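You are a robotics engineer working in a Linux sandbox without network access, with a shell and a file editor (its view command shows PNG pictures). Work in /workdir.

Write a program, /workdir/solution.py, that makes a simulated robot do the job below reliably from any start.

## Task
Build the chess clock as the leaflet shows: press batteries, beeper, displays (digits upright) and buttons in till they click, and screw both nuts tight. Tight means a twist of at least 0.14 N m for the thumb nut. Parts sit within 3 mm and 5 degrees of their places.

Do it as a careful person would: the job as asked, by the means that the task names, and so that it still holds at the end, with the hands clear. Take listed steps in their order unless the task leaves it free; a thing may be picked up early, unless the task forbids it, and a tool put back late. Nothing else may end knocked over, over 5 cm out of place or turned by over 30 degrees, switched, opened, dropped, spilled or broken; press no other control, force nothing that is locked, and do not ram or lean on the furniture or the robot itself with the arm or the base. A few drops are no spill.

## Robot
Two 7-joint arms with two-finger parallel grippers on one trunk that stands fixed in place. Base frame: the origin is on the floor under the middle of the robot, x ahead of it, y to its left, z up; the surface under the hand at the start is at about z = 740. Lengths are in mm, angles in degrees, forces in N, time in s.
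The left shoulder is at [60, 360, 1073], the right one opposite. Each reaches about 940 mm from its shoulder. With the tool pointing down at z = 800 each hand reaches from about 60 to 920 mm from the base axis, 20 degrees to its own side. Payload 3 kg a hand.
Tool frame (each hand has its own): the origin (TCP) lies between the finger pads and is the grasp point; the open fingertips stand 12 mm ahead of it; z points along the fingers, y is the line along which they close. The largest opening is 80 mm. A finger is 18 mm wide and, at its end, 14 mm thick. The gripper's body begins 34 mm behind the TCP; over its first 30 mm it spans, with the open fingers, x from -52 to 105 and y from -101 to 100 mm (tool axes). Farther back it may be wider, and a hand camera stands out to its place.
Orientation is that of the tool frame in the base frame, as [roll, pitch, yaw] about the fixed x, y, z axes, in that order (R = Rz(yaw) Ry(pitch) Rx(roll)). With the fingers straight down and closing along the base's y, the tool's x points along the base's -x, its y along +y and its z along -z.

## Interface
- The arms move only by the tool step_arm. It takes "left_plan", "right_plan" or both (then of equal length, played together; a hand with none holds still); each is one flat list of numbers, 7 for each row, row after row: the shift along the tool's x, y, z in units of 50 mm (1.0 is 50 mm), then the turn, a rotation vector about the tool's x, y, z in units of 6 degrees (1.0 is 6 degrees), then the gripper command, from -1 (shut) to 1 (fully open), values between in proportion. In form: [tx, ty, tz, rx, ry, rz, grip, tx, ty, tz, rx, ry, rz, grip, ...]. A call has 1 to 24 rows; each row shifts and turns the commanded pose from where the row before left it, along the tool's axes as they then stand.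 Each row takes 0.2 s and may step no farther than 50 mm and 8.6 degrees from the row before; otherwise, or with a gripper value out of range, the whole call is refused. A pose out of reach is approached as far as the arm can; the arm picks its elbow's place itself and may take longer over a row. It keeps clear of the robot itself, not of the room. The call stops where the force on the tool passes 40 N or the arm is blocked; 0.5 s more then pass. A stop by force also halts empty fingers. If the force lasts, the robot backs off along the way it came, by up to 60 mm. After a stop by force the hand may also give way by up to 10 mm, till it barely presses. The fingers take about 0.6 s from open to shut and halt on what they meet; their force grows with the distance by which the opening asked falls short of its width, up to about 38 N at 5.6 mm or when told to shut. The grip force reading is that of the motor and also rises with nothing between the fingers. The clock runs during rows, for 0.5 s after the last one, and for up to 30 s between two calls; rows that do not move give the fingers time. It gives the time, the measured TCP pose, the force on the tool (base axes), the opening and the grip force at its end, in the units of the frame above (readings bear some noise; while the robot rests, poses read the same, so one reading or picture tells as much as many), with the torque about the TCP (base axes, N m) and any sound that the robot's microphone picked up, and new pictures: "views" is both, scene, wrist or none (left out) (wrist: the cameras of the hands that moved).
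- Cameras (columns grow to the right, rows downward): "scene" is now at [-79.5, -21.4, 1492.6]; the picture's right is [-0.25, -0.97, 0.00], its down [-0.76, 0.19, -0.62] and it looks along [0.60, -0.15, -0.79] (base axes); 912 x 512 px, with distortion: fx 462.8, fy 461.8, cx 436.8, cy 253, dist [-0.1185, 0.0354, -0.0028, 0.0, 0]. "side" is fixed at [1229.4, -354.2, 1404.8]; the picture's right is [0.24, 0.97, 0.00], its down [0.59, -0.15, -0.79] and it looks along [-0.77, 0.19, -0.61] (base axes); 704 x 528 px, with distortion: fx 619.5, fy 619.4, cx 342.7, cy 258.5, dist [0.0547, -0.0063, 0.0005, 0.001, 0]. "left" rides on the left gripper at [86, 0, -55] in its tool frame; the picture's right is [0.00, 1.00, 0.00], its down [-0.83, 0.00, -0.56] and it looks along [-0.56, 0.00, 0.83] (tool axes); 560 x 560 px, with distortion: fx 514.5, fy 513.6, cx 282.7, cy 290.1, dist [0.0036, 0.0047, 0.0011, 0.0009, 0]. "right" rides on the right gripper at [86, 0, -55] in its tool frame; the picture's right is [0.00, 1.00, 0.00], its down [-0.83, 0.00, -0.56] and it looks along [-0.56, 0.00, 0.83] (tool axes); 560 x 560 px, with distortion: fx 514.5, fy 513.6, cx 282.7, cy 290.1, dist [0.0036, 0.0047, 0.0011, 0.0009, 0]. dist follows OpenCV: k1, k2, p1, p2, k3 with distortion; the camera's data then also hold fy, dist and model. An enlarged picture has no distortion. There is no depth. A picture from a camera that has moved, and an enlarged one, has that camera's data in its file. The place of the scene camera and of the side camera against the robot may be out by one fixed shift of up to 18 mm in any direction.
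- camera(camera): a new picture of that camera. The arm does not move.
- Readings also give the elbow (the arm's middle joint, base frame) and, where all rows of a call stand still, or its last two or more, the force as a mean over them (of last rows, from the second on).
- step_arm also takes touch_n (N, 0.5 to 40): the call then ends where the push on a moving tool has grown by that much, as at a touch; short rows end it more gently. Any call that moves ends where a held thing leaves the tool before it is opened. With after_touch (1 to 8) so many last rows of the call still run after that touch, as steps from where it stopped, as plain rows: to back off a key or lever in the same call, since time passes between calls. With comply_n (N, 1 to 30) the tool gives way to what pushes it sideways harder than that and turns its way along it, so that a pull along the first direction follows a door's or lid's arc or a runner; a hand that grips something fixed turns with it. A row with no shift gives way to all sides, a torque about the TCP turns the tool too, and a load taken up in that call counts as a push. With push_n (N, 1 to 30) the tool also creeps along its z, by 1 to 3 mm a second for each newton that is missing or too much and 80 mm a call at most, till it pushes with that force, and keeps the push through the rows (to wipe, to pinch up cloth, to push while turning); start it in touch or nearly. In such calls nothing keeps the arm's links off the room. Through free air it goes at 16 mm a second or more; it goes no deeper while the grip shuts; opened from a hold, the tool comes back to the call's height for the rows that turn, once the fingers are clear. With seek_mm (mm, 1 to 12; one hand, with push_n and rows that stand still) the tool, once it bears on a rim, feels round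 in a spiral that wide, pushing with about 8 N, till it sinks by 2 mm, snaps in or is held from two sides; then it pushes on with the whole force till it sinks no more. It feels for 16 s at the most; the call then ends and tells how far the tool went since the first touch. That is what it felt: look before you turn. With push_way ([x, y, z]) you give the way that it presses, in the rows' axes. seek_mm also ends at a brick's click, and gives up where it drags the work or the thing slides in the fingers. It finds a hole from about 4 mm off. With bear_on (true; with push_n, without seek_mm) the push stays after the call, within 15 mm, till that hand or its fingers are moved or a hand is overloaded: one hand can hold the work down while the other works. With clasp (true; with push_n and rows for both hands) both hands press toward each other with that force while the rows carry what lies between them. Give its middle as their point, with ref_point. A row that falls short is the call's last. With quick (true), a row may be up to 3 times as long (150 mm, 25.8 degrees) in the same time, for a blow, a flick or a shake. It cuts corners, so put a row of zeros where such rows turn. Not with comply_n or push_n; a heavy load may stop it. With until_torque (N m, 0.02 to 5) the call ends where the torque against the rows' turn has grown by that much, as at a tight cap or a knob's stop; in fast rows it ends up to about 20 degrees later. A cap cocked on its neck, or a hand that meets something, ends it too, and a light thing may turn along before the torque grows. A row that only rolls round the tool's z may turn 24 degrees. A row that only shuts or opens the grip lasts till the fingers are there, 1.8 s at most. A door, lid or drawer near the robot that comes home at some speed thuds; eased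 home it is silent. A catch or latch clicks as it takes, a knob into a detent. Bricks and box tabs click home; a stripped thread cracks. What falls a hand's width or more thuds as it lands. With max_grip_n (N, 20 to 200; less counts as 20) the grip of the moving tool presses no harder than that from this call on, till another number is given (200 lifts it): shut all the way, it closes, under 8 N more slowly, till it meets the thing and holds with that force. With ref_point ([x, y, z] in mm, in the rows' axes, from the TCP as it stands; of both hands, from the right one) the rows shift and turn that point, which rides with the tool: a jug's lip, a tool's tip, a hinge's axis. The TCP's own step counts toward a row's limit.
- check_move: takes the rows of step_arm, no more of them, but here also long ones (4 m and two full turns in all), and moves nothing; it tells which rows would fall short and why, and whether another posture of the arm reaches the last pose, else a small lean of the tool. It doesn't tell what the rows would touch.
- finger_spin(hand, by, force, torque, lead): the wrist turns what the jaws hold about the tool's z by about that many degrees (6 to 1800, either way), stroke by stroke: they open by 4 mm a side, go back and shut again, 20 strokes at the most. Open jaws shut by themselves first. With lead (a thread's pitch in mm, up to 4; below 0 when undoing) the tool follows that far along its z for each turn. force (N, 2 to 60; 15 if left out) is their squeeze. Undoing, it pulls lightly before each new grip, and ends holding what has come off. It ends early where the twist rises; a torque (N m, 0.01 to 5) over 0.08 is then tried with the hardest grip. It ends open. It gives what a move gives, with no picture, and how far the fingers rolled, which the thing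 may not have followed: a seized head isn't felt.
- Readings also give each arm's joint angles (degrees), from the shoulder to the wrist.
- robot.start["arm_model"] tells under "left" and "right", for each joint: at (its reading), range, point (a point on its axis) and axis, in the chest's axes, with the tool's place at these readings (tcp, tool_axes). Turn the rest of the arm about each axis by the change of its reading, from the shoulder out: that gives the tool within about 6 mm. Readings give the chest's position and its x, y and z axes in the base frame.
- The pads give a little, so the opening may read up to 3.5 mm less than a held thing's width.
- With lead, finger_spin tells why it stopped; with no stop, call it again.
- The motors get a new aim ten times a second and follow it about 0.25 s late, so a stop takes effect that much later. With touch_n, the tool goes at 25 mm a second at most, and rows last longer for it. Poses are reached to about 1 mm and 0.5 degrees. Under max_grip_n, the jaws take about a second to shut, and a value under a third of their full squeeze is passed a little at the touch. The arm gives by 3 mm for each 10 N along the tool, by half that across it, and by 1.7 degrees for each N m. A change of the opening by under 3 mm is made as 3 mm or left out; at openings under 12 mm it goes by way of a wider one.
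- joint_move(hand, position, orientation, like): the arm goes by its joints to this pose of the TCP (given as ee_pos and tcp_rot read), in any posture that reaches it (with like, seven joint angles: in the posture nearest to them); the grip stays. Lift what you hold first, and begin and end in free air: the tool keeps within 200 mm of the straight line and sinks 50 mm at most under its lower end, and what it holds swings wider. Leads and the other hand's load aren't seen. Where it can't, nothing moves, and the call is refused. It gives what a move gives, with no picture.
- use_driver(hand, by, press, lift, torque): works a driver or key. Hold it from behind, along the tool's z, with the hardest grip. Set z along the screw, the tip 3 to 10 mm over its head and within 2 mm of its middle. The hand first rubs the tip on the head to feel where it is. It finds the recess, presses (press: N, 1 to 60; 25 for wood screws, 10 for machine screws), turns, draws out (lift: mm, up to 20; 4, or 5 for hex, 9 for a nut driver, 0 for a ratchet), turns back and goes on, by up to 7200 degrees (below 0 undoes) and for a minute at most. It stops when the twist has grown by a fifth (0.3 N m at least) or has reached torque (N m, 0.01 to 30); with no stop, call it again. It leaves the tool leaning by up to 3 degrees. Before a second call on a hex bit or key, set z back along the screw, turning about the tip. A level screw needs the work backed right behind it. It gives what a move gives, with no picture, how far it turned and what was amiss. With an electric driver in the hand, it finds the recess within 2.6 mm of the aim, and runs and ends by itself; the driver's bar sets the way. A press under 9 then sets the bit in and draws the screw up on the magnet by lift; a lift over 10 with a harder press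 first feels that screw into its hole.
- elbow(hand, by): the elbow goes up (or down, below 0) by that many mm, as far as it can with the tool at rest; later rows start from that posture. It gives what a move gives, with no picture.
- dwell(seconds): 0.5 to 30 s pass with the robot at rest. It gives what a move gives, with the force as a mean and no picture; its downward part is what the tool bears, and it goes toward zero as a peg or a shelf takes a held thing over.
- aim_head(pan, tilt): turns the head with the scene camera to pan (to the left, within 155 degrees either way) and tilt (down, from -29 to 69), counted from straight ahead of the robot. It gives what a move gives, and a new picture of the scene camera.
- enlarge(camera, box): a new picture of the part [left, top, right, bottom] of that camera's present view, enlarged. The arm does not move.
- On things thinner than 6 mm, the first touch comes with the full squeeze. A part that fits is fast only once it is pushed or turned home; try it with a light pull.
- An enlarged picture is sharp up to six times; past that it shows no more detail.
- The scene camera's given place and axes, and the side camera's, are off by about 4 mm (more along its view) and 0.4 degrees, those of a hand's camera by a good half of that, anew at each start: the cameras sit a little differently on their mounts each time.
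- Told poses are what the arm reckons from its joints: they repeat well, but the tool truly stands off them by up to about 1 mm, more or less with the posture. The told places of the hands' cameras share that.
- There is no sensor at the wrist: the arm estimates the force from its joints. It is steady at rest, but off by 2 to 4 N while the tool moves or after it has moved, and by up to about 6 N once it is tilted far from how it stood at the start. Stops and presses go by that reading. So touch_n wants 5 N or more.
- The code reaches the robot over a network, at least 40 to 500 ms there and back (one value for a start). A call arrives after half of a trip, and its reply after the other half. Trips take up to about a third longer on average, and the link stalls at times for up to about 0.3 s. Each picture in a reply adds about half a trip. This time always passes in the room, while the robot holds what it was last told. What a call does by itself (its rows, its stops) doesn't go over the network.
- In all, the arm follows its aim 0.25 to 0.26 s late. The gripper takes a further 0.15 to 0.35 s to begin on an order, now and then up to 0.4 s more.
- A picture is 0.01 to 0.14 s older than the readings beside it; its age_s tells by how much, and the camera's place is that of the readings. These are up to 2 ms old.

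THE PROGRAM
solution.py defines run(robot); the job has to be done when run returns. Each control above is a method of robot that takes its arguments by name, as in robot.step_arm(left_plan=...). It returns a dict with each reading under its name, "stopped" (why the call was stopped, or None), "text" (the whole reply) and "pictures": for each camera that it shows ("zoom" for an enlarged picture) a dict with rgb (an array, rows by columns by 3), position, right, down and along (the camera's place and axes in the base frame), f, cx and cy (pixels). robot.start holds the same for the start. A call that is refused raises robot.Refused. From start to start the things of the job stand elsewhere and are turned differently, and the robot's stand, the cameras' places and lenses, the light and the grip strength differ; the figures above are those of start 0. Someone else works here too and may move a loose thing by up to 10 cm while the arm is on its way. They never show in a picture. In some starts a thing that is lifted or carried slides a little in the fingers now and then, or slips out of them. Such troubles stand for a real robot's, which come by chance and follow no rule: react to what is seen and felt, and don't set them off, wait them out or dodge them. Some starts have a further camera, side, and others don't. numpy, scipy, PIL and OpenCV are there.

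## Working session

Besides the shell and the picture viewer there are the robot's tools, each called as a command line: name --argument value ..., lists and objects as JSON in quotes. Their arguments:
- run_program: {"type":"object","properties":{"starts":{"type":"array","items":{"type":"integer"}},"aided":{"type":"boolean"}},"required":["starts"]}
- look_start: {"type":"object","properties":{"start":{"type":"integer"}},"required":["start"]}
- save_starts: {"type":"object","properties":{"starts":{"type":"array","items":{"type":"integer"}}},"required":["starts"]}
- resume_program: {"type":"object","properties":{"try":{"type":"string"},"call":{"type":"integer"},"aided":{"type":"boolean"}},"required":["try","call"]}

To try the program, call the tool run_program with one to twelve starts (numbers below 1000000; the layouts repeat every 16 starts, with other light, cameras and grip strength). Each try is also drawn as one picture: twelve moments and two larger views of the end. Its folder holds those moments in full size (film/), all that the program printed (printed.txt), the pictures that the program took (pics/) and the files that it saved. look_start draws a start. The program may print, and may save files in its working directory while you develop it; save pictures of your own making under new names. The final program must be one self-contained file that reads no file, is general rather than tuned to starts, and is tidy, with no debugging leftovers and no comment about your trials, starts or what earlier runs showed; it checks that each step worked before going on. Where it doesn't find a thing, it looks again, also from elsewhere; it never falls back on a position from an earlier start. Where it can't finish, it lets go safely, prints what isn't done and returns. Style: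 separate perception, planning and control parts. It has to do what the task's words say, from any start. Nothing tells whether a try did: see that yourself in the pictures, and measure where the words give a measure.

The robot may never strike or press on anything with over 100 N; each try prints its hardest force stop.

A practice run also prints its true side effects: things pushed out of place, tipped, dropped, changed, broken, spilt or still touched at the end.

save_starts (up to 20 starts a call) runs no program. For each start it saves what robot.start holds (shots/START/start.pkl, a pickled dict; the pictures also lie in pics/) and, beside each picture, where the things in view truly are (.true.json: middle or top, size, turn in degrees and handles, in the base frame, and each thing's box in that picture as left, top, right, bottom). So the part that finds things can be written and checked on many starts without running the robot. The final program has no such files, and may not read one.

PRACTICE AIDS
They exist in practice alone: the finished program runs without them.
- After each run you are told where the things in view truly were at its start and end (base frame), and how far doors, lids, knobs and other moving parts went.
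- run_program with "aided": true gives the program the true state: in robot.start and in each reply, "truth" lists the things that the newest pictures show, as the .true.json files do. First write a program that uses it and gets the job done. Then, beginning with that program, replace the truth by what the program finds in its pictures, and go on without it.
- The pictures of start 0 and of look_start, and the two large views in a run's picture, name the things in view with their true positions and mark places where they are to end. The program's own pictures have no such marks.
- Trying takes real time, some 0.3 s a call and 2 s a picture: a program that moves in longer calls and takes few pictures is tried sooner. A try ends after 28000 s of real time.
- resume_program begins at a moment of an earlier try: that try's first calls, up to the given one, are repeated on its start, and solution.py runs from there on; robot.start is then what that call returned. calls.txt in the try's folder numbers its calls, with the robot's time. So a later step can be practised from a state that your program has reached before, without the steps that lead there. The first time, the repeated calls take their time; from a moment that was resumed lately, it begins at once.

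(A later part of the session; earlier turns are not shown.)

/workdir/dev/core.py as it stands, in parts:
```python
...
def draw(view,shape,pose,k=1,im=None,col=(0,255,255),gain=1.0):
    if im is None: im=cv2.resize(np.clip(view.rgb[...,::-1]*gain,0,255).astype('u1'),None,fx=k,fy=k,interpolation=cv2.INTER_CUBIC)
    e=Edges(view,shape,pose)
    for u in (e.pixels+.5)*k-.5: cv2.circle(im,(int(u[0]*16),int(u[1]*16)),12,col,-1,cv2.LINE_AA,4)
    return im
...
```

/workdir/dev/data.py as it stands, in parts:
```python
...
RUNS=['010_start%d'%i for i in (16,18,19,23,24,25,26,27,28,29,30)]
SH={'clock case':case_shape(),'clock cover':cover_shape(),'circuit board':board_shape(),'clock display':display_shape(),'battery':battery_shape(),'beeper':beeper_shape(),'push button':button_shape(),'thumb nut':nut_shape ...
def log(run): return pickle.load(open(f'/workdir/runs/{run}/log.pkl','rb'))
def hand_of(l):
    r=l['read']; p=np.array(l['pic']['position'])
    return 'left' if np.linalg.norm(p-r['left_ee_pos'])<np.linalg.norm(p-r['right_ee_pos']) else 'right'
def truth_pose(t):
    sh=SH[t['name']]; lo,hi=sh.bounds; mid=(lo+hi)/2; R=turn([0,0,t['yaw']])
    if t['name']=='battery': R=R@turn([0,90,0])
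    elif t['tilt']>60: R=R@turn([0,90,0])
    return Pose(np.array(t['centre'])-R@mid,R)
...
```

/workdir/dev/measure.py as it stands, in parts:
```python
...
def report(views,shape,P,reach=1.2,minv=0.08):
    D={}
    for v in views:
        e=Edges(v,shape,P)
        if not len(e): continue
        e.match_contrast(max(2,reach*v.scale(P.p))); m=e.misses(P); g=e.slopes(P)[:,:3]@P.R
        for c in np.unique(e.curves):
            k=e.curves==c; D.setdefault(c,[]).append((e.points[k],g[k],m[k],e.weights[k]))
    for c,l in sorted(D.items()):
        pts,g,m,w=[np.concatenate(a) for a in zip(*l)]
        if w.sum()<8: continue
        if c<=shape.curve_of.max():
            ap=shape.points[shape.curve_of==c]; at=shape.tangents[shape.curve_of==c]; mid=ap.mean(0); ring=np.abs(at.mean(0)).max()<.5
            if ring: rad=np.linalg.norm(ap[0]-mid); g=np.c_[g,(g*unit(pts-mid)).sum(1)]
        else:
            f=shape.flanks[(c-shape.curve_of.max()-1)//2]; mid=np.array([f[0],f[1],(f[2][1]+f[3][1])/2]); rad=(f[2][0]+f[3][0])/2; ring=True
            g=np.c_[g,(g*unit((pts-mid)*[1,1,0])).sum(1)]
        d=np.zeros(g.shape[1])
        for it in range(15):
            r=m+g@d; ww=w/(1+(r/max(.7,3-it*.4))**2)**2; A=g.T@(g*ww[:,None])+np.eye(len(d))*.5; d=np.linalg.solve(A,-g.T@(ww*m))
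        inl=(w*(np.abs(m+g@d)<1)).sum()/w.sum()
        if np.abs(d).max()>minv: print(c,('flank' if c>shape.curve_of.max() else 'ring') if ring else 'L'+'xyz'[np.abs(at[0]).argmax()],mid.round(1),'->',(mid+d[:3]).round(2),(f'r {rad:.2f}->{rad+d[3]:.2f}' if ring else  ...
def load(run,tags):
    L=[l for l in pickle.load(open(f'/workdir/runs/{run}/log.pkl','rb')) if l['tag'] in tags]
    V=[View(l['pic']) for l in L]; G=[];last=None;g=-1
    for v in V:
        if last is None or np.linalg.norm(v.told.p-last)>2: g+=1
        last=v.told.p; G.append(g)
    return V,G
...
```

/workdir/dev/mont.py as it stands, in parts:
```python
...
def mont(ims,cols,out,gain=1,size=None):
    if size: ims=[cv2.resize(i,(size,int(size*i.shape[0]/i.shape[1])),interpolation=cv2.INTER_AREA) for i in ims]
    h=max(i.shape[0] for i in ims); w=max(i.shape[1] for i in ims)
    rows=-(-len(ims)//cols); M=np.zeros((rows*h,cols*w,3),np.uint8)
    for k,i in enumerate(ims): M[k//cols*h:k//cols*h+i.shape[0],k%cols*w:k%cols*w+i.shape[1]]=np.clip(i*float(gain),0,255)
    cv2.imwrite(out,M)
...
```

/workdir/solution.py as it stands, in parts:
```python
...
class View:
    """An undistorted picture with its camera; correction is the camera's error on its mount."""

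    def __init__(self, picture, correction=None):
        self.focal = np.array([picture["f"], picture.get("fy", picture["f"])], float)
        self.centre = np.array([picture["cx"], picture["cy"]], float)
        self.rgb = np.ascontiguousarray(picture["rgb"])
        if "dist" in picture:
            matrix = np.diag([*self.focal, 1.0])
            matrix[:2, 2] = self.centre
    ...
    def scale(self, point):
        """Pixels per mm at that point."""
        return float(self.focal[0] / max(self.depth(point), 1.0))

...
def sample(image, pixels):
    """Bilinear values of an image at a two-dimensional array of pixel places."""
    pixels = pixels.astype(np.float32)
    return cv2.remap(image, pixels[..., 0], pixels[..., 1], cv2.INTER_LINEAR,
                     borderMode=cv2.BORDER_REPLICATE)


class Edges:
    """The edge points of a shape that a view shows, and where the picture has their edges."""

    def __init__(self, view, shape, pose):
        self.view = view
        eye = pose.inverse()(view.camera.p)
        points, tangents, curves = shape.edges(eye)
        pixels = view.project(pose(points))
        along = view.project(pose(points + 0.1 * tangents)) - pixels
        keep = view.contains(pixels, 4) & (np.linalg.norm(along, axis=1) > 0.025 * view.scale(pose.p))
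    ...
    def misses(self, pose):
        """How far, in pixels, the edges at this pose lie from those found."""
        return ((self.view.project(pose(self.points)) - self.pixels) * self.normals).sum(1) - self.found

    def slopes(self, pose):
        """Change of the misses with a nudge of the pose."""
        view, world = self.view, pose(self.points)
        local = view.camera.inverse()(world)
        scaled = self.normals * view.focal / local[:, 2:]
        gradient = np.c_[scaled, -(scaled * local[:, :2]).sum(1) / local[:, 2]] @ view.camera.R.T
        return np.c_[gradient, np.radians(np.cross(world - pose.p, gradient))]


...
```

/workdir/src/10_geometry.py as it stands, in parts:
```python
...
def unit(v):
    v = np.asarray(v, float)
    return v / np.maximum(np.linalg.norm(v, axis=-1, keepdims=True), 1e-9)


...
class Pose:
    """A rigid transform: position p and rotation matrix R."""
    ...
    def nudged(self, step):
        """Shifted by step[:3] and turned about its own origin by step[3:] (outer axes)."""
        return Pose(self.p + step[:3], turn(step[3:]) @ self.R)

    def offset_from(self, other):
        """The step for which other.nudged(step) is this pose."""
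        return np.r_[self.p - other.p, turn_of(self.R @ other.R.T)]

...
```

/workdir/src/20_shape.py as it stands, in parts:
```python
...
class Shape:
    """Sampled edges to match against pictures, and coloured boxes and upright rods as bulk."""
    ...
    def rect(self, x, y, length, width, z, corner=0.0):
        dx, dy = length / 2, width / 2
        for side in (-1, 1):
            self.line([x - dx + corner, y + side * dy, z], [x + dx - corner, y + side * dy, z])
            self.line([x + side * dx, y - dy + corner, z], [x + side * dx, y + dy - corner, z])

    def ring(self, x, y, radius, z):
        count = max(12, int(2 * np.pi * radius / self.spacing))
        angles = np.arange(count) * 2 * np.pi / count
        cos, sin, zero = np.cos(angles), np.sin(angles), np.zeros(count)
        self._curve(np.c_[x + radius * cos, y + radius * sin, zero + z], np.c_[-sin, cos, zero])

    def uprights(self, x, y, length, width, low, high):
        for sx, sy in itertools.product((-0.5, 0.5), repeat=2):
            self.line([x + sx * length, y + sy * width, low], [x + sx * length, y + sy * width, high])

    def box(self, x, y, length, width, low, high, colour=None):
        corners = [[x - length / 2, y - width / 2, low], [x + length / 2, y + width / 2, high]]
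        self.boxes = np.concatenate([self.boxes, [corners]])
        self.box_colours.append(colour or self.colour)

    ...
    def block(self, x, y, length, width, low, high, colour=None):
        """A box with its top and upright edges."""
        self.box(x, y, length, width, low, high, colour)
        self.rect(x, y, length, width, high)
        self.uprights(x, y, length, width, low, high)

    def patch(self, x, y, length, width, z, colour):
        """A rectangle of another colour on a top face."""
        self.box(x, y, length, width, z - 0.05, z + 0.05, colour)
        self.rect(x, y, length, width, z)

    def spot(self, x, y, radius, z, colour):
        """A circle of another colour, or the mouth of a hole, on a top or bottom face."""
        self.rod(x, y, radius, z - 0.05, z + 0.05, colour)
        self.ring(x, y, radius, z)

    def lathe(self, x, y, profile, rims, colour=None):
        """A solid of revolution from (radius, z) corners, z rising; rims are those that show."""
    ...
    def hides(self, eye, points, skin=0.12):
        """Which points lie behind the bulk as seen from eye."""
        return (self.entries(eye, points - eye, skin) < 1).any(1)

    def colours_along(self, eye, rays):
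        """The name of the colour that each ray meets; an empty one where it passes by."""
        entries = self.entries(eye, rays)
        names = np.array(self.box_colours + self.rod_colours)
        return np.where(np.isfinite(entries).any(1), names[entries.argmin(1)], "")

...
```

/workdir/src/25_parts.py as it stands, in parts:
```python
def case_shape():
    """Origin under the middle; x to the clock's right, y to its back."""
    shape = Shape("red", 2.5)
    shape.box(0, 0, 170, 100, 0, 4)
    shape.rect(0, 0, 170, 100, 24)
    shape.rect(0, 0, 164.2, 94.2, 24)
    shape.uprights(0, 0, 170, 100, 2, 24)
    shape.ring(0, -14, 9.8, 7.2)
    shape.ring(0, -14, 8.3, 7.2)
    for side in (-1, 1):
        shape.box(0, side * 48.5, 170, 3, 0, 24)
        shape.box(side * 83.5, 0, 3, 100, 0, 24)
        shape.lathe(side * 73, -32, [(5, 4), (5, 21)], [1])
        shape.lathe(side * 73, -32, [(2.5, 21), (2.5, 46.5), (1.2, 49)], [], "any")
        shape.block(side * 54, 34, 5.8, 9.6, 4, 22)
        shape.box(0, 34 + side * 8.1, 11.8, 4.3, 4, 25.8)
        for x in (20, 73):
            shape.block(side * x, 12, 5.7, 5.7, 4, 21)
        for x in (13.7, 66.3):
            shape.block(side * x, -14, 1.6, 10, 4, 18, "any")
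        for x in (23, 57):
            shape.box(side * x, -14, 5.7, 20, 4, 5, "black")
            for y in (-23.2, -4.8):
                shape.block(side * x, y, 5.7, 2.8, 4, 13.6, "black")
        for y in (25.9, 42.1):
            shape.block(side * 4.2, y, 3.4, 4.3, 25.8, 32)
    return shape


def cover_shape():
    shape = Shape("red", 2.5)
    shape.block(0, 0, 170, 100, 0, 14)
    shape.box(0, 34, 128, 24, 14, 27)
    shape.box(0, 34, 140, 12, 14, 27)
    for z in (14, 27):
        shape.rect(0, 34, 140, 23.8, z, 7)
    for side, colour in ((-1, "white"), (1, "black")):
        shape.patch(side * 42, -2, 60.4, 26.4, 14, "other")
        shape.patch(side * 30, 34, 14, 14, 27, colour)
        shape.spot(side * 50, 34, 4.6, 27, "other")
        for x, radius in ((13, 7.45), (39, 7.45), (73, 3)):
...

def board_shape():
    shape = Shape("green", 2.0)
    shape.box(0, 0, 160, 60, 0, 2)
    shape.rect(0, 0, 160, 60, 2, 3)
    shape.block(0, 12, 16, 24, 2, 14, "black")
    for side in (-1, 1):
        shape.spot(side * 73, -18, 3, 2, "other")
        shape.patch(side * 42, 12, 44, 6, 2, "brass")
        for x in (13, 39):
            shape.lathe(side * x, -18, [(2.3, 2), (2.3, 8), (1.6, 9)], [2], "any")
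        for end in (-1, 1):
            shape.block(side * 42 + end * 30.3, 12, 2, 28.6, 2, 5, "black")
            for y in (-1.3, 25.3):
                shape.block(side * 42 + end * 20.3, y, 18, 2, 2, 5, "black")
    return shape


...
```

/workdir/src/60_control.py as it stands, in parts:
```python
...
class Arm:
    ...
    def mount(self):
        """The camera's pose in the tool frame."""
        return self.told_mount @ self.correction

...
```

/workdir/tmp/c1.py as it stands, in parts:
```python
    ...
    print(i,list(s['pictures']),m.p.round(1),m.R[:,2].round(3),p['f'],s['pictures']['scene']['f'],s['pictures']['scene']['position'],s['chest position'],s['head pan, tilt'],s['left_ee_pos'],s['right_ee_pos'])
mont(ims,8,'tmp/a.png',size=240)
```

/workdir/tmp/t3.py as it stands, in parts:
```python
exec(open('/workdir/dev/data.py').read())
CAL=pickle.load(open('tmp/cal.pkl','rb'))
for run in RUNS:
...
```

```bash
cd /workdir && cat > src/28_palette.py <<'EOF'
# ======================================================================================
# Perception: colours, pictures, and the finding and fitting of shapes in them
# ======================================================================================

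# Shades of each colour, as tints (see below) relative to the table's: middle and spread.
SHADES = [
    ("table", (0.00, 0.00, 0.00), (0.025, 0.025, 0.30)),
    ("table", (0.02, -0.01, -0.60), (0.05, 0.05, 0.40)),
    ("wood", (0.31, -0.39, 0.15), (0.03, 0.04, 0.30)),
    ("wood", (0.38, -0.50, -0.50), (0.07, 0.10, 0.40)),
    ("red", (0.70, -0.10, -0.45), (0.20, 0.05, 0.30)),
    ("red", (1.00, -0.08, -1.20), (0.30, 0.10, 0.40)),
    ("green", (-0.35, -0.35, -0.30), (0.20, 0.08, 0.30)),
    ("green", (-0.80, -0.50, -0.90), (0.30, 0.12, 0.40)),
    ("glass", (0.09, -0.27, 0.15), (0.025, 0.04, 0.30)),
    ("black", (0.15, -0.11, -1.20), (0.06, 0.06, 0.50)),
    ("orange", (0.61, -1.25, -0.40), (0.08, 0.35, 0.30)),
    ("brass", (0.35, -1.20, -0.30), (0.10, 0.35, 0.50)),
    ("cream", (0.20, -0.27, 0.30), (0.025, 0.04, 0.30)),
    ("white", (0.17, -0.16, 0.45), (0.025, 0.035, 0.30)),
]
COLOURS = list(dict.fromkeys(name for name, _, _ in SHADES))


def tints(rgb):
    """Red against green, blue against green, and brightness, all as logarithms."""
    log = np.log(np.asarray(rgb, np.float32) + 6)
    return np.stack([log[..., 0] - log[..., 1], log[..., 2] - log[..., 1], log.mean(-1)], -1)


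class Palette:
    """Tells colours apart for one camera, whose cast it takes from the blue table."""

    MIDDLES = np.array([middle for _, middle, _ in SHADES], np.float32)
    SPREADS = np.array([spread for _, _, spread in SHADES], np.float32)
    MEMBERS = np.array([[name == colour for colour in COLOURS] for name, _, _ in SHADES], np.float32)

    def __init__(self, rgb):
        pixels = tints(cv2.blur(rgb, (5, 5))[::3, ::3]).reshape(-1, 3)
        pixels = pixels[pixels[:, 2] > np.percentile(pixels[:, 2], 90) - 0.9]
        blueness = pixels[:, 1] - pixels[:, 0]
        self.cast = np.median(pixels[np.abs(blueness - np.percentile(blueness, 90)) < 0.03], axis=0)
        for _ in range(3):
            near = np.linalg.norm(pixels[:, :2] - self.cast[:2], axis=1) < 0.05
            self.cast = np.median(pixels[near], axis=0)

    def shares(self, rgb):
        """For each pixel, how likely each of COLOURS is."""
        tint = (tints(rgb) - self.cast).reshape(-1, 3)
        sharp = self.SPREADS ** -2
        square = tint ** 2 @ sharp.T - 2 * tint @ (self.MIDDLES * sharp).T + (self.MIDDLES ** 2 * sharp).sum(1)
        density = (1 + square / 7) ** -5 / self.SPREADS.prod(1) @ self.MEMBERS
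        return (density / (density.sum(1, keepdims=True) + 0.3)).reshape(*np.shape(rgb)[:-1], -1)


def colour_weights(names, own):
    """Turns colour names into weights on COLOURS; the ground round a part is 'not its own'."""
    weights = (np.asarray(names)[..., None] == np.array(COLOURS)).astype(np.float32)
    weights[np.isin(names, ("", "other")), COLOURS.index(own)] = -1
    return weights


EOF
cat > src/30_view.py <<'EOF'
class View:
    """An undistorted picture with its camera; correction is the camera's error on its mount."""

    def __init__(self, picture, correction=None, palette=None):
        self.focal = np.array([picture["f"], picture.get("fy", picture["f"])], float)
        self.centre = np.array([picture["cx"], picture["cy"]], float)
        self.rgb = np.ascontiguousarray(picture["rgb"])
        if "dist" in picture:
            matrix = np.diag([*self.focal, 1.0])
            matrix[:2, 2] = self.centre
            self.rgb = cv2.undistort(self.rgb, matrix, np.array(picture["dist"], float))
        self.size = np.array(self.rgb.shape[1::-1])
        self.told = camera_pose(picture)
        self.camera = self.told @ (correction or Pose())
        self.smooth = cv2.GaussianBlur(self.rgb.astype(np.float32), (0, 0), 0.8)
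        self.palette = palette or Palette(self.rgb)
        self.screens = []                   # (shape, pose) of things that hide parts of the view

    def project(self, points):
        local = self.camera.inverse()(points)
        return local[..., :2] / np.maximum(local[..., 2:], 1e-3) * self.focal + self.centre

    def rays(self, pixels):
        """Directions through the pixels, each one unit deep."""
        flat = (np.asarray(pixels, float) - self.centre) / self.focal
        return np.concatenate([flat, np.ones_like(flat[..., :1])], -1) @ self.camera.R.T

    def at_height(self, pixels, z):
        rays = self.rays(pixels)
        return self.camera.p + rays * ((z - self.camera.p[2]) / rays[..., 2:])

    def depth(self, points):
        return (np.asarray(points, float) - self.camera.p) @ self.camera.R[:, 2]

    def scale(self, point):
        """Pixels per mm at that point."""
        return float(self.focal[0] / max(self.depth(point), 1.0))

    def contains(self, pixels, margin=0.0):
        return ((pixels >= margin) & (pixels <= self.size - 1 - margin)).all(-1)

    def hidden(self, points, skin=-0.6):
        covered = np.zeros(len(points), bool)
        for shape, pose in self.screens:
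            inverse = pose.inverse()
            covered |= shape.hides(inverse(self.camera.p), inverse(points), skin)
        return covered

    def shows(self, points):
        points = np.atleast_2d(points)
        return self.contains(self.project(points)) & ~self.hidden(points)

    def expected_colours(self, shape, pose, pixels):
        """The colours that the shape would give these pixels."""
        names = shape.colours_along(pose.inverse()(self.camera.p), self.rays(pixels.reshape(-1, 2)) @ pose.R)
        return names.reshape(pixels.shape[:-1])

    def colours(self, pixels):
        return self.palette.shares(sample(self.smooth, pixels))


def camera_pose(picture):
    axes = np.array([picture["right"], picture["down"], picture["along"]], float).T
    left, _, right = np.linalg.svd(axes)
    return Pose(picture["position"], left @ right)


def stitched(pictures):
    """One picture from enlarged parts of the same view."""
    focal = float(np.median([picture["f"] for picture in pictures]))
    spans = [np.array([[0, 0], np.array(picture["rgb"].shape[1::-1]) - 1]) - [picture["cx"], picture["cy"]]
             for picture in pictures]
    corners = np.vstack([span * focal / picture["f"] for span, picture in zip(spans, pictures)])
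    centre, size = -corners.min(0), np.ptp(corners, axis=0).astype(int)
    rgb = np.zeros((size[1], size[0], 3), np.uint8)
    for picture in pictures:
        gain = focal / picture["f"]
        shift = centre - gain * np.array([picture["cx"], picture["cy"]])
        cv2.warpAffine(np.ascontiguousarray(picture["rgb"]), np.c_[gain * np.eye(2), shift], size.tolist(),
                       rgb, cv2.INTER_LINEAR, cv2.BORDER_TRANSPARENT)
    return {**pictures[0], "rgb": rgb, "f": focal, "cx": centre[0], "cy": centre[1]}


def sample(image, pixels):
    """Bilinear values of an image at a two-dimensional array of pixel places."""
    pixels = pixels.astype(np.float32)
    return cv2.remap(image, pixels[..., 0], pixels[..., 1], cv2.INTER_LINEAR,
                     borderMode=cv2.BORDER_REPLICATE)


def pixel_grid(low, high, step):
    return np.stack(np.meshgrid(np.arange(low[0], high[0], step), np.arange(low[1], high[1], step)), -1)


class Edges:
    """The edge points of a shape that a view shows, and where the picture has their edges."""

    def __init__(self, view, shape, pose):
        self.view, self.shape, self.pose = view, shape, pose
        self.scale = view.scale(pose.p)
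        eye = pose.inverse()(view.camera.p)
        points, tangents, curves = shape.edges(eye)
        pixels = view.project(pose(points))
        along = view.project(pose(points + 0.1 * tangents)) - pixels
        keep = view.contains(pixels, 4) & (np.linalg.norm(along, axis=1) > 0.025 * self.scale)
        keep[keep] = ~shape.hides(eye, points[keep]) & ~view.hidden(pose(points[keep]))
        self.points, self.curves, self.pixels = points[keep], curves[keep], pixels[keep]
        self.normals = unit(along[keep]) @ np.array([[0.0, 1.0], [-1.0, 0.0]])
        self.found = np.zeros(len(self.points))
        self.weights = np.zeros(len(self.points))

    def __len__(self):
        return len(self.points)

    def _profiles(self, offsets, breadth):
        sideways = self.normals[:, ::-1] * [1, -1]
        line = self.pixels[:, None] + offsets[None, :, None] * self.normals[:, None]
        return sum(sample(self.view.smooth, line + shift * sideways[:, None])
                   for shift in (-breadth, 0, breadth)) / 3

    def match_colour(self, reach):
        """Finds along each normal, within reach (mm), where the colours change as they should."""
        sides = [self.view.expected_colours(self.shape, self.pose, self.pixels + step * self.scale * self.normals)
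                 for step in (-0.7, 0.7)]
        before, after = (np.maximum(colour_weights(names, self.shape.colour), 0) for names in sides)
        pitch = max(0.6, reach * self.scale / 14)
        depth = max(3, int(round(1.2 * self.scale / pitch)))
        count = int(np.ceil(reach * self.scale / pitch)) + depth
        offsets = (np.arange(2 * count) - count + 0.5) * pitch
        profile = np.einsum("pok,pk->po", self.view.palette.shares(self._profiles(offsets, 1.0)), before - after)
        sums = np.pad(np.cumsum(profile, 1), ((0, 0), (1, 0)))
        drop = (2 * sums[:, depth:-depth] - sums[:, :-2 * depth] - sums[:, 2 * depth:]) / depth
        places = np.arange(depth - count, count - depth + 1) * pitch
        best = (drop * np.exp(-0.7 * (places / (reach * self.scale)) ** 2)).argmax(1)
        self.found = places[best]
        self.weights = np.clip((drop[np.arange(len(best)), best] - 0.2) / 0.3, 0, 1)

    def match_contrast(self, reach):
        """Finds along each normal, within reach (mm), the clearest step in the picture."""
        reach = max(1.5, reach * self.scale)
        pitch = max(0.5, reach / 12)
        count = int(np.ceil(reach / pitch)) + 3
        offsets = np.arange(-count, count + 1) * pitch
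        profile = self._profiles(offsets, 1.5)
        slope = np.linalg.norm(profile[:, 4:] - profile[:, :-4], axis=2)
        middle, places = slope[:, 1:-1], offsets[3:-3]
        peak = (middle >= slope[:, :-2]) & (middle > slope[:, 2:])
        best = (peak * np.sqrt(middle) * np.exp(-(places / reach) ** 2)).argmax(1)
        rows = np.arange(len(best))
        before, top, after = slope[rows, best], slope[rows, best + 1], slope[rows, best + 2]
        bend = np.minimum(before - 2 * top + after, -1e-6)
        self.found = places[best] + pitch * np.clip((before - after) / (2 * bend), -0.5, 0.5)
        self.weights = peak[rows, best] * np.clip((top - 4.0) / 14.0, 0, 1)

    def misses(self, pose):
        """How far, in pixels, the edges at this pose lie from those found."""
        return ((self.view.project(pose(self.points)) - self.pixels) * self.normals).sum(1) - self.found

    def slopes(self, pose):
        """Change of the misses with a nudge of the pose."""
        view, world = self.view, pose(self.points)
        local = view.camera.inverse()(world)
        scaled = self.normals * view.focal / local[:, 2:]
        gradient = np.c_[scaled, -(scaled * local[:, :2]).sum(1) / local[:, 2]] @ view.camera.R.T
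        return np.c_[gradient, np.radians(np.cross(world - pose.p, gradient))]

    def trust(self, misses, reach):
        """Least-squares weights that pass over stray matches; the wider the search, the less."""
        noise = max(0.6, 0.4 * reach * self.scale)
        return self.weights / (1 + (misses / noise) ** 2) ** 2 / (2 * noise) ** 2


def matched_edges(views, shape, pose, by_colour, reach):
    """For each view that shows the shape, its edges with their matches."""
    edges = [seen for seen in (Edges(view, shape, pose) for view in views) if len(seen)]
    for seen in edges:
        (seen.match_colour if by_colour else seen.match_contrast)(reach)
    return edges


ROUGH_STAGES = [(True, 6.0), (True, 3.5), (True, 2.0), (True, 1.2)]
FINE_STAGES = [(False, 1.0), (False, 0.7), (False, 0.45), (False, 0.35)]


def fit(views, shape, pose, spread, stages=ROUGH_STAGES + FINE_STAGES, prior=None):
    """The pose at which the shape's edges meet the pictures'; spread is the doubt about prior."""
    prior, firmness = prior or pose, np.diag(np.asarray(spread, float) ** -2)
    for by_colour, reach in stages:
        edges = matched_edges(views, shape, pose, by_colour, reach)
        for _ in range(3):
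            matrix, pull = firmness.copy(), firmness @ prior.offset_from(pose)
            for seen in edges:
                misses, slopes = seen.misses(pose), seen.slopes(pose)
                weighted = slopes.T * seen.trust(misses, reach)
                matrix += weighted @ slopes
                pull -= weighted @ misses
            pose = pose.nudged(np.linalg.solve(matrix, pull))
    return pose


def edge_support(views, shape, pose):
    """The share of the shape's visible edges that the pictures bear out."""
    shares = [seen.weights * np.exp(-(seen.found / max(1.2, 0.4 * seen.scale)) ** 2)
              for seen in matched_edges(views, shape, pose, False, 0.8)]
    return float(np.concatenate(shares).mean()) if shares else 0.0


EOF
cat > src/34_calibrate.py <<'EOF'
def calibrate(views, shape, pose, spread):
    """A camera's error on its mount, and a shape's pose, from views in different stances."""
    stance = [0.2] * 3 + [0.04] * 3
    firmness = np.r_[spread, [3.0] * 3, [0.4] * 3, stance * len(views)] ** -2.0
    state, start = np.zeros(len(firmness)), pose
    for by_colour, reach in ROUGH_STAGES + FINE_STAGES:
        edges = None
        for _ in range(3):
            pose, correction = start.nudged(state[:6]), Pose().nudged(state[6:12])
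            for view, error in zip(views, state[12:].reshape(-1, 6)):
                view.camera = view.told.nudged(error) @ correction
            edges = edges or matched_edges(views, shape, pose, by_colour, reach)
            matrix, pull = np.diag(firmness), -firmness * state
            for seen in edges:
                misses, camera = seen.misses(pose), seen.view.camera
                slopes, first = np.zeros((len(seen), len(state))), 12 + 6 * views.index(seen.view)
                slopes[:, :6] = seen.slopes(pose)
                shift = -slopes[:, :3]
                swing = np.radians(np.cross(pose(seen.points) - camera.p, shift))
                slopes[:, 6:12] = np.c_[shift @ camera.R, swing @ camera.R]
                slopes[:, first:first + 6] = np.c_[shift, swing]
                weighted = slopes.T * seen.trust(misses, reach)
                matrix += weighted @ slopes
                pull -= weighted @ misses
            state += np.linalg.solve(matrix, pull)
    return Pose().nudged(state[6:12]), start.nudged(state[:6])


EOF
cat > tmp/t1.py <<'EOF'
exec(open('/workdir/dev/data.py').read())
CAL={}
for run in RUNS:
    L=log(run)
    for h in('left','right'):
        C=[l for l in L if l['tag']=='calib' and hand_of(l)==h]
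        if not C: continue
        pal=View(C[0]['pic']).palette
        V=[View(l['pic'],None,pal) for l in C]; P0=truth_pose(C[0]['thing']); P0.p[2]=740
        c,P=calibrate(V,SH['clock case'],P0,[10,10,10,.1,.1,10])
        print(run[-2:],h,len(V),(P.p-P0.p).round(2),round(P.yaw-P0.yaw,2),c.offset_from(Pose()).round(2),round(edge_support(V,SH['clock case'],P),2),pal.cast.round(2))
        CAL[run,h]=(c.offset_from(Pose()),P.p,P.R,len(V))
pickle.dump(CAL,open('tmp/cal.pkl','wb'))
EOF
time python3 tmp/t1.py
```

```text
16 left 4 [-0.45  1.04  1.91] -0.1 [-2.07  0.19  0.34 -0.04 -0.03  0.26] 0.75 [-0.07  0.04  4.34]
16 right 7 [-0.25  0.37  1.91] -0.11 [ 1.32 -0.91 -0.36 -0.33 -0.08 -0.1 ] 0.76 [-0.14  0.06  4.78]
18 left 1 [ 0.48  0.81 -0.53] -0.11 [-0.08  0.03 -0.04 -0.51  0.02  0.02] 0.76 [-0.11  0.06  4.67]
18 right 4 [-0.54  0.41  2.8 ] -0.11 [ 1.38 -0.5   0.04  0.03  0.39  0.2 ] 0.74 [-0.21  0.09  4.53]
19 left 4 [-0.87  0.35  3.95] 0.16 [-1.   -0.38  0.22  0.06 -0.19  0.07] 0.76 [-0.12  0.06  4.41]
19 right 4 [ 0.13 -0.47  3.04] 0.11 [-2.17 -0.76 -0.2   0.07  0.02  0.22] 0.76 [-0.1   0.05  4.46]
23 left 4 [ 0.14  0.79 -2.45] -0.22 [ 0.15 -4.2  -3.15  0.06  0.18  0.12] 0.79 [-0.19  0.11  4.74]
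23 right 4 [ 0.06 -0.16  0.36] -0.17 [-0.55 -0.08  0.09  0.06  0.03 -0.04] 0.75 [-0.21  0.13  4.67]
24 left 4 [0.44 0.21 4.17] -0.04 [ 0.98 -0.99 -0.37 -0.35  0.01 -0.  ] 0.79 [-0.11  0.05  4.48]
24 right 1 [ 3.05 -0.27 -1.27] -0.15 [ 0.15 -0.12 -0.23 -0.24 -0.16 -0.12] 0.78 [-0.09  0.04  4.71]
25 left 6 [0.5  1.39 2.25] 0.13 [-0.14 -0.06  0.95 -0.1   0.    0.24] 0.77 [ 0.01 -0.01  4.67]
25 right 7 [0.13 1.54 2.17] 0.04 [-1.6   1.7   1.81 -0.22  0.08 -0.08] 0.75 [-0.23  0.12  4.73]
26 left 6 [0.33 1.53 1.95] -0.02 [-1.75 -2.18 -0.44 -0.16  0.01  0.11] 0.76 [-0.09  0.04  4.67]
26 right 7 [-0.28  0.68  2.12] -0.07 [ 1.07 -1.17 -2.42 -0.15  0.06  0.16] 0.68 [-0.09  0.01  4.48]
27 left 7 [-1.24  0.44  2.26] -0.47 [ 0.82 -3.04 -2.81  0.1   0.   -0.03] 0.76 [-0.06  0.04  4.76]
27 right 8 [-0.65 -0.59  2.41] -0.35 [ 0.82  1.64 -2.89 -0.09  0.19 -0.11] 0.74 [-0.11  0.07  4.69]
28 left 7 [0.91 0.81 2.4 ] -0.66 [ 2.38  0.37  3.58 -0.24 -0.09  0.18] 0.78 [-0.15  0.06  4.7 ]
28 right 6 [0.63 0.92 3.4 ] -0.53 [ 0.02  0.88 -0.24 -0.23 -0.08  0.15] 0.74 [-0.13  0.05  4.59]
29 left 7 [-1.15 -0.32  2.14] -0.29 [ 1.8  -0.24 -2.67 -0.14  0.01  0.09] 0.75 [-0.11  0.08  4.6 ]
29 right 6 [-0.52  0.08  1.9 ] -0.22 [-1.22  0.03 -3.86  0.08 -0.04 -0.02] 0.64 [-0.12  0.09  4.37]
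30 left 7 [ 0.43 -1.28  2.26] 0.44 [ 1.31 -1.61  1.44 -0.34  0.41  0.22] 0.76 [-0.11  0.07  4.61]
30 right 6 [ 0.66 -0.24  2.52] 0.46 [-1.58 -1.01 -2.5  -0.21  0.08  0.14] 0.76 [-0.11  0.09  4.68]
real	0m9.626s
user	0m18.067s
sys	0m0.409s
```

```bash
cd /workdir && python3 - <<'EOF'
s=open('/workdir/src/25_parts.py').read()
a=s.index('def case_shape'); b=s.index('def board_shape')
s=s[:a]+'''def case_shape():
    """Origin under the middle; x to the clock's right, y to its back."""
    shape = Shape("red", 2.5)
    shape.box(0, 0, 170, 100, 0, 6)
    shape.rect(0, 0, 170, 100, 26)
    shape.rect(0, 0, 164.2, 94.2, 26)
    shape.uprights(0, 0, 170, 100, 2, 26)
    shape.ring(0, -14, 9.8, 9.2)
    shape.ring(0, -14, 8.3, 9.2)
    for side in (-1, 1):
        shape.box(0, side * 48.5, 170, 3, 0, 26)
        shape.box(side * 83.5, 0, 3, 100, 0, 26)
        shape.lathe(side * 73, -32, [(5, 6), (5, 23)], [1])
        shape.lathe(side * 73, -32, [(2.5, 23), (2.5, 47.5), (1.5, 49)], [], "any")
        shape.block(side * 54, 34, 5.8, 9.6, 6, 24)
        shape.box(0, 34 + side * 8.1, 11.8, 4.3, 6, 27.8)
        for x in (20, 73):
            shape.block(side * x, 12, 5.7, 5.7, 6, 23)
        for x in (13.7, 66.3):
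            shape.block(side * x, -14, 1.6, 10, 6, 20, "any")
        for x in (23, 57):
            shape.box(side * x, -14, 5.7, 20, 6, 7, "black")
            for y in (-23.2, -4.8):
                shape.block(side * x, y, 5.7, 2.8, 6, 15.6, "black")
        for y in (25.9, 42.1):
            shape.block(side * 4.2, y, 3.4, 4.3, 27.8, 34)
    return shape


def cover_shape():
    shape = Shape("red", 2.5)
    shape.block(0, 0, 170, 100, 0, 15)
    shape.box(0, 34, 128, 24, 15, 28)
    shape.box(0, 34, 140, 12, 15, 28)
    for z in (15, 28):
        shape.rect(0, 34, 140, 23.8, z, 7)
    for side, colour in ((-1, "white"), (1, "black")):
        shape.patch(side * 42, -2, 60.4, 26.4, 15, "other")
        shape.patch(side * 30, 34, 14, 14, 28, colour)
        shape.spot(side * 50, 34, 4.6, 28, "other")
        for x, radius in ((13, 7.45), (39, 7.45), (73, 3)):
            shape.spot(side * x, -32, radius, 15, "other")
    return shape


'''+s[b:]
open('/workdir/src/25_parts.py','w').write(s)
EOF
sed -i 's/\[10,10,10,.1,.1,10\]/[10,10,.5,.1,.1,10]/' tmp/t1.py; python3 tmp/t1.py > /dev/null
cat >> dev/data.py <<'EOF'
def reportN(sets,shape,reach=.9,minv=0.1):
    D={}
    for views,P in sets:
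      for e in matched_edges(views,shape,P,False,reach):
        m=e.misses(P)/e.scale; g=e.slopes(P)[:,:3]@P.R/e.scale
        for c in np.unique(e.curves):
            k=e.curves==c; D.setdefault(c,[]).append((e.points[k],g[k],m[k],e.weights[k]))
    for c,l in sorted(D.items()):
        pts,g,m,w=[np.concatenate(a) for a in zip(*l)]
        if w.sum()<15: continue
        if c<=shape.curve_of.max():
            ap=shape.points[shape.curve_of==c]; at=shape.tangents[shape.curve_of==c]; mid=ap.mean(0); ring=np.abs(at.mean(0)).max()<.5
            if ring: rad=np.linalg.norm(ap[0]-mid); g=np.c_[g,(g*unit(pts-mid)).sum(1)]
        else:
            f=shape.flanks[(c-shape.curve_of.max()-1)//2]; mid=np.array([f[0],f[1],(f[2][1]+f[3][1])/2]); rad=(f[2][0]+f[3][0])/2; ring=True
            g=np.c_[g,(g*unit((pts-mid)*[1,1,0])).sum(1)]
        if ring and abs(mid[0])+abs(mid[1])<.01: g[:,:2]=0
        d=np.zeros(g.shape[1])
        for it in range(15):
            r=m+g@d; ww=w/(1+(r/max(.2,.8-it*.1))**2)**2; A=g.T@(g*ww[:,None])+np.eye(len(d))*.5; d=np.linalg.solve(A,-g.T@(ww*m))
        inl=(w*(np.abs(m+g@d)<.25)).sum()/len(w)
        f=lambda v:','.join('%.1f'%x for x in v); f2=lambda v:','.join('%.2f'%x for x in v)
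        if np.abs(d).max()>minv or inl<.4: print(' ',('flank' if c>shape.curve_of.max() else 'ring') if ring else 'L'+'xyz'[np.abs(at[0]).argmax()],f(mid),'d',f2(d[:3]),(f'r {rad:.2f}>{rad+d[3]:.2f}' if ring else ''),f'in{inl:.2f}')
def items(names=None):
    CAL=pickle.load(open('/workdir/tmp/cal.pkl','rb'))
    for run in RUNS:
        L=log(run); pal={}
        for i,l in enumerate(L):
            h=hand_of(l)
            if l['tag']=='calib' and h not in pal: pal[h]=View(l['pic']).palette
            if l['tag']=='top' and i+1<len(L) and L[i+1]['tag']=='hover' and (run,h) in CAL and CAL[run,h][3]>=4 and (not names or l['thing']['name'] in names):
                yield run,h,l['thing'],[View(k['pic'],Pose().nudged(CAL[run,h][0]),pal[h]) for k in L[i:i+2]]
EOF
cat > tmp/t4.py <<'EOF'
exec(open('/workdir/dev/data.py').read())
R={}
for run,h,t,V in items(sys.argv[1:]):
    sh=SH[t['name']]; P0=truth_pose(t); lo,hi=sh.bounds; mid=(lo+hi)/2
    P=fit(V,sh,P0,[10,10,5,8,8,10]); R.setdefault(t['name'],[]).append((V,P,P(mid)-t['centre'],edge_support(V,sh,P),t))
for n,l in R.items():
    d=np.array([x[2] for x in l]); s=np.array([x[3] for x in l])
    print(n,len(l),'d',np.median(d,0).round(2),'sd',d.std(0).round(2),'max',np.abs(d).max(0).round(1),'sup',np.percentile(s,[0,20,50,100]).round(2))
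    if len(sys.argv)>1: reportN([(x[0],x[1]) for x in l],SH[n])
if len(sys.argv)>1:
    ims=[draw(v,SH[n],x[1],gain=1.4) for n,l in R.items() for x in sorted(l,key=lambda x:x[3])[:12//len(R)//2] for v in x[0]]
    mont(ims,4,'tmp/a.png',size=450)
EOF
time python3 tmp/t4.py
```

```text
circuit board 4 d [-0.75  0.31  0.5 ] sd [0.55 0.65 0.41] max [1.3 1.1 1.2] sup [0.59 0.62 0.65 0.71]
clock display 18 d [-0.24  0.66  0.06] sd [0.71 0.72 0.62] max [1.6 1.7 1.4] sup [0.64 0.7  0.77 0.86]
white plunger 7 d [0.05 0.33 0.79] sd [0.65 0.28 0.29] max [1.1 0.8 1.1] sup [0.5  0.63 0.69 0.81]
push button 29 d [0.08 0.37 0.47] sd [0.63 0.64 0.93] max [1.6 1.9 3.7] sup [0.48 0.59 0.71 0.81]
clock cover 3 d [-0.4   0.49 -0.06] sd [0.2  0.35 0.2 ] max [0.7 0.7 0.3] sup [0.66 0.67 0.69 0.9 ]
rocker bar 10 d [ 0.24  0.5  -1.31] sd [0.98 0.56 1.7 ] max [2.5 1.8 3.9] sup [0.58 0.63 0.64 0.82]
black plunger 8 d [0.35 0.38 0.8 ] sd [0.42 0.69 0.58] max [0.9 1.4 1.5] sup [0.47 0.6  0.7  0.83]
battery 17 d [-0.11  0.35 -0.  ] sd [0.82 0.83 0.51] max [1.4 2.2 1.2] sup [0.56 0.66 0.7  0.78]
thumb nut 9 d [ 0.16  0.47 -0.28] sd [1.35 0.88 1.69] max [3.5 2.9 4.5] sup [0.23 0.57 0.77 0.83]
beeper 8 d [ 0.35  0.64 -0.06] sd [0.66 0.76 0.6 ] max [1.2 1.7 1.2] sup [0.66 0.68 0.69 0.82]
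clock case 5 d [ 0.34 -0.58  0.37] sd [0.64 1.13 0.29] max [1.  1.6 0.7] sup [0.66 0.68 0.75 0.76]
real	0m7.830s
user	0m13.736s
sys	0m1.153s
```

```bash
cd /workdir && python3 tmp/t4.py 'push button' 'thumb nut' 'beeper' 'battery' 'white plunger' 'black plunger' 'rocker bar' 'clock display' | cut -c1-150; python3 tmp/t4.py 'push button' 'thumb nut' 'rocker bar' >/dev/null
```

```text
clock display 18 d [-0.24  0.66  0.06] sd [0.71 0.72 0.62] max [1.6 1.7 1.4] sup [0.64 0.7  0.77 0.86]
  Lz -29.0,12.0,7.0 d -0.02,-0.21,0.00  in0.73
  Lz 29.0,-12.0,7.0 d -0.17,0.08,0.00  in0.58
  Lz 29.0,12.0,7.0 d -0.19,-0.36,0.00  in0.48
  Ly -27.5,0.0,14.0 d 0.01,0.00,0.11  in0.69
white plunger 7 d [0.05 0.33 0.79] sd [0.65 0.28 0.29] max [1.1 0.8 1.1] sup [0.5  0.63 0.69 0.81]
  ring -0.0,-0.0,25.0 d 0.00,0.00,-0.21 r 11.00>10.98 in0.61
  ring -0.0,0.0,37.0 d 0.00,0.00,0.11 r 9.00>9.03 in0.59
push button 29 d [0.08 0.37 0.47] sd [0.63 0.64 0.93] max [1.6 1.9 3.7] sup [0.48 0.59 0.71 0.81]
  ring 0.0,-0.0,20.0 d 0.00,0.00,0.38 r 6.50>6.44 in0.26
  ring -0.0,-0.0,0.0 d 0.00,0.00,-0.00 r 3.30>3.44 in0.69
rocker bar 10 d [ 0.24  0.5  -1.31] sd [0.98 0.56 1.7 ] max [2.5 1.8 3.9] sup [0.58 0.63 0.64 0.82]
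  Lx -0.0,5.0,5.0 d -0.00,-0.30,0.49  in0.89
  Lz -60.0,-5.0,0.0 d -0.12,0.51,-0.00  in0.25
  Lz 60.0,-5.0,0.0 d 0.00,-0.15,-0.00  in0.43
  Lz 60.0,5.0,0.0 d -0.12,-0.06,-0.00  in0.45
  Lx -0.0,-5.0,-5.0 d 0.00,0.02,-0.29  in0.45
  Ly 60.0,0.0,-5.0 d -0.17,0.00,0.00  in0.48
black plunger 8 d [0.35 0.38 0.8 ] sd [0.42 0.69 0.58] max [0.9 1.4 1.5] sup [0.47 0.6  0.7  0.83]
  ring -0.0,0.0,37.0 d 0.00,0.00,0.10 r 9.00>9.01 in0.57
battery 17 d [-0.11  0.35 -0.  ] sd [0.82 0.83 0.51] max [1.4 2.2 1.2] sup [0.56 0.66 0.7  0.78]
  ring -0.0,0.0,21.5 d 0.00,0.00,-0.10 r 7.25>7.22 in0.52
  ring -0.0,0.0,-25.0 d 0.00,0.00,-0.02 r 7.20>7.31 in0.47
thumb nut 9 d [ 0.16  0.47 -0.28] sd [1.35 0.88 1.69] max [3.5 2.9 4.5] sup [0.23 0.57 0.77 0.83]
  ring 0.0,-0.0,0.0 d 0.00,0.00,-0.12 r 7.00>6.85 in0.28
  flank 0.0,0.0,9.0 d 0.00,0.00,-0.00 r 9.80>9.84 in0.38
beeper 8 d [ 0.35  0.64 -0.06] sd [0.66 0.76 0.6 ] max [1.2 1.7 1.2] sup [0.66 0.68 0.69 0.82]
  ring -0.0,-0.0,0.0 d 0.00,0.00,0.33 r 8.00>8.02 in0.65Traceback (most recent call last):
  File "/workdir/tmp/t4.py", line 12, in <module>
    mont(ims,4,'tmp/a.png',size=450)
    ~~~~^^^^^^^^^^^^^^^^^^^^^^^^^^^^
  File "/workdir/dev/mont.py", line 4, in mont
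    h=max(i.shape[0] for i in ims); w=max(i.shape[1] for i in ims)
ValueError: max() iterable argument is empty
```

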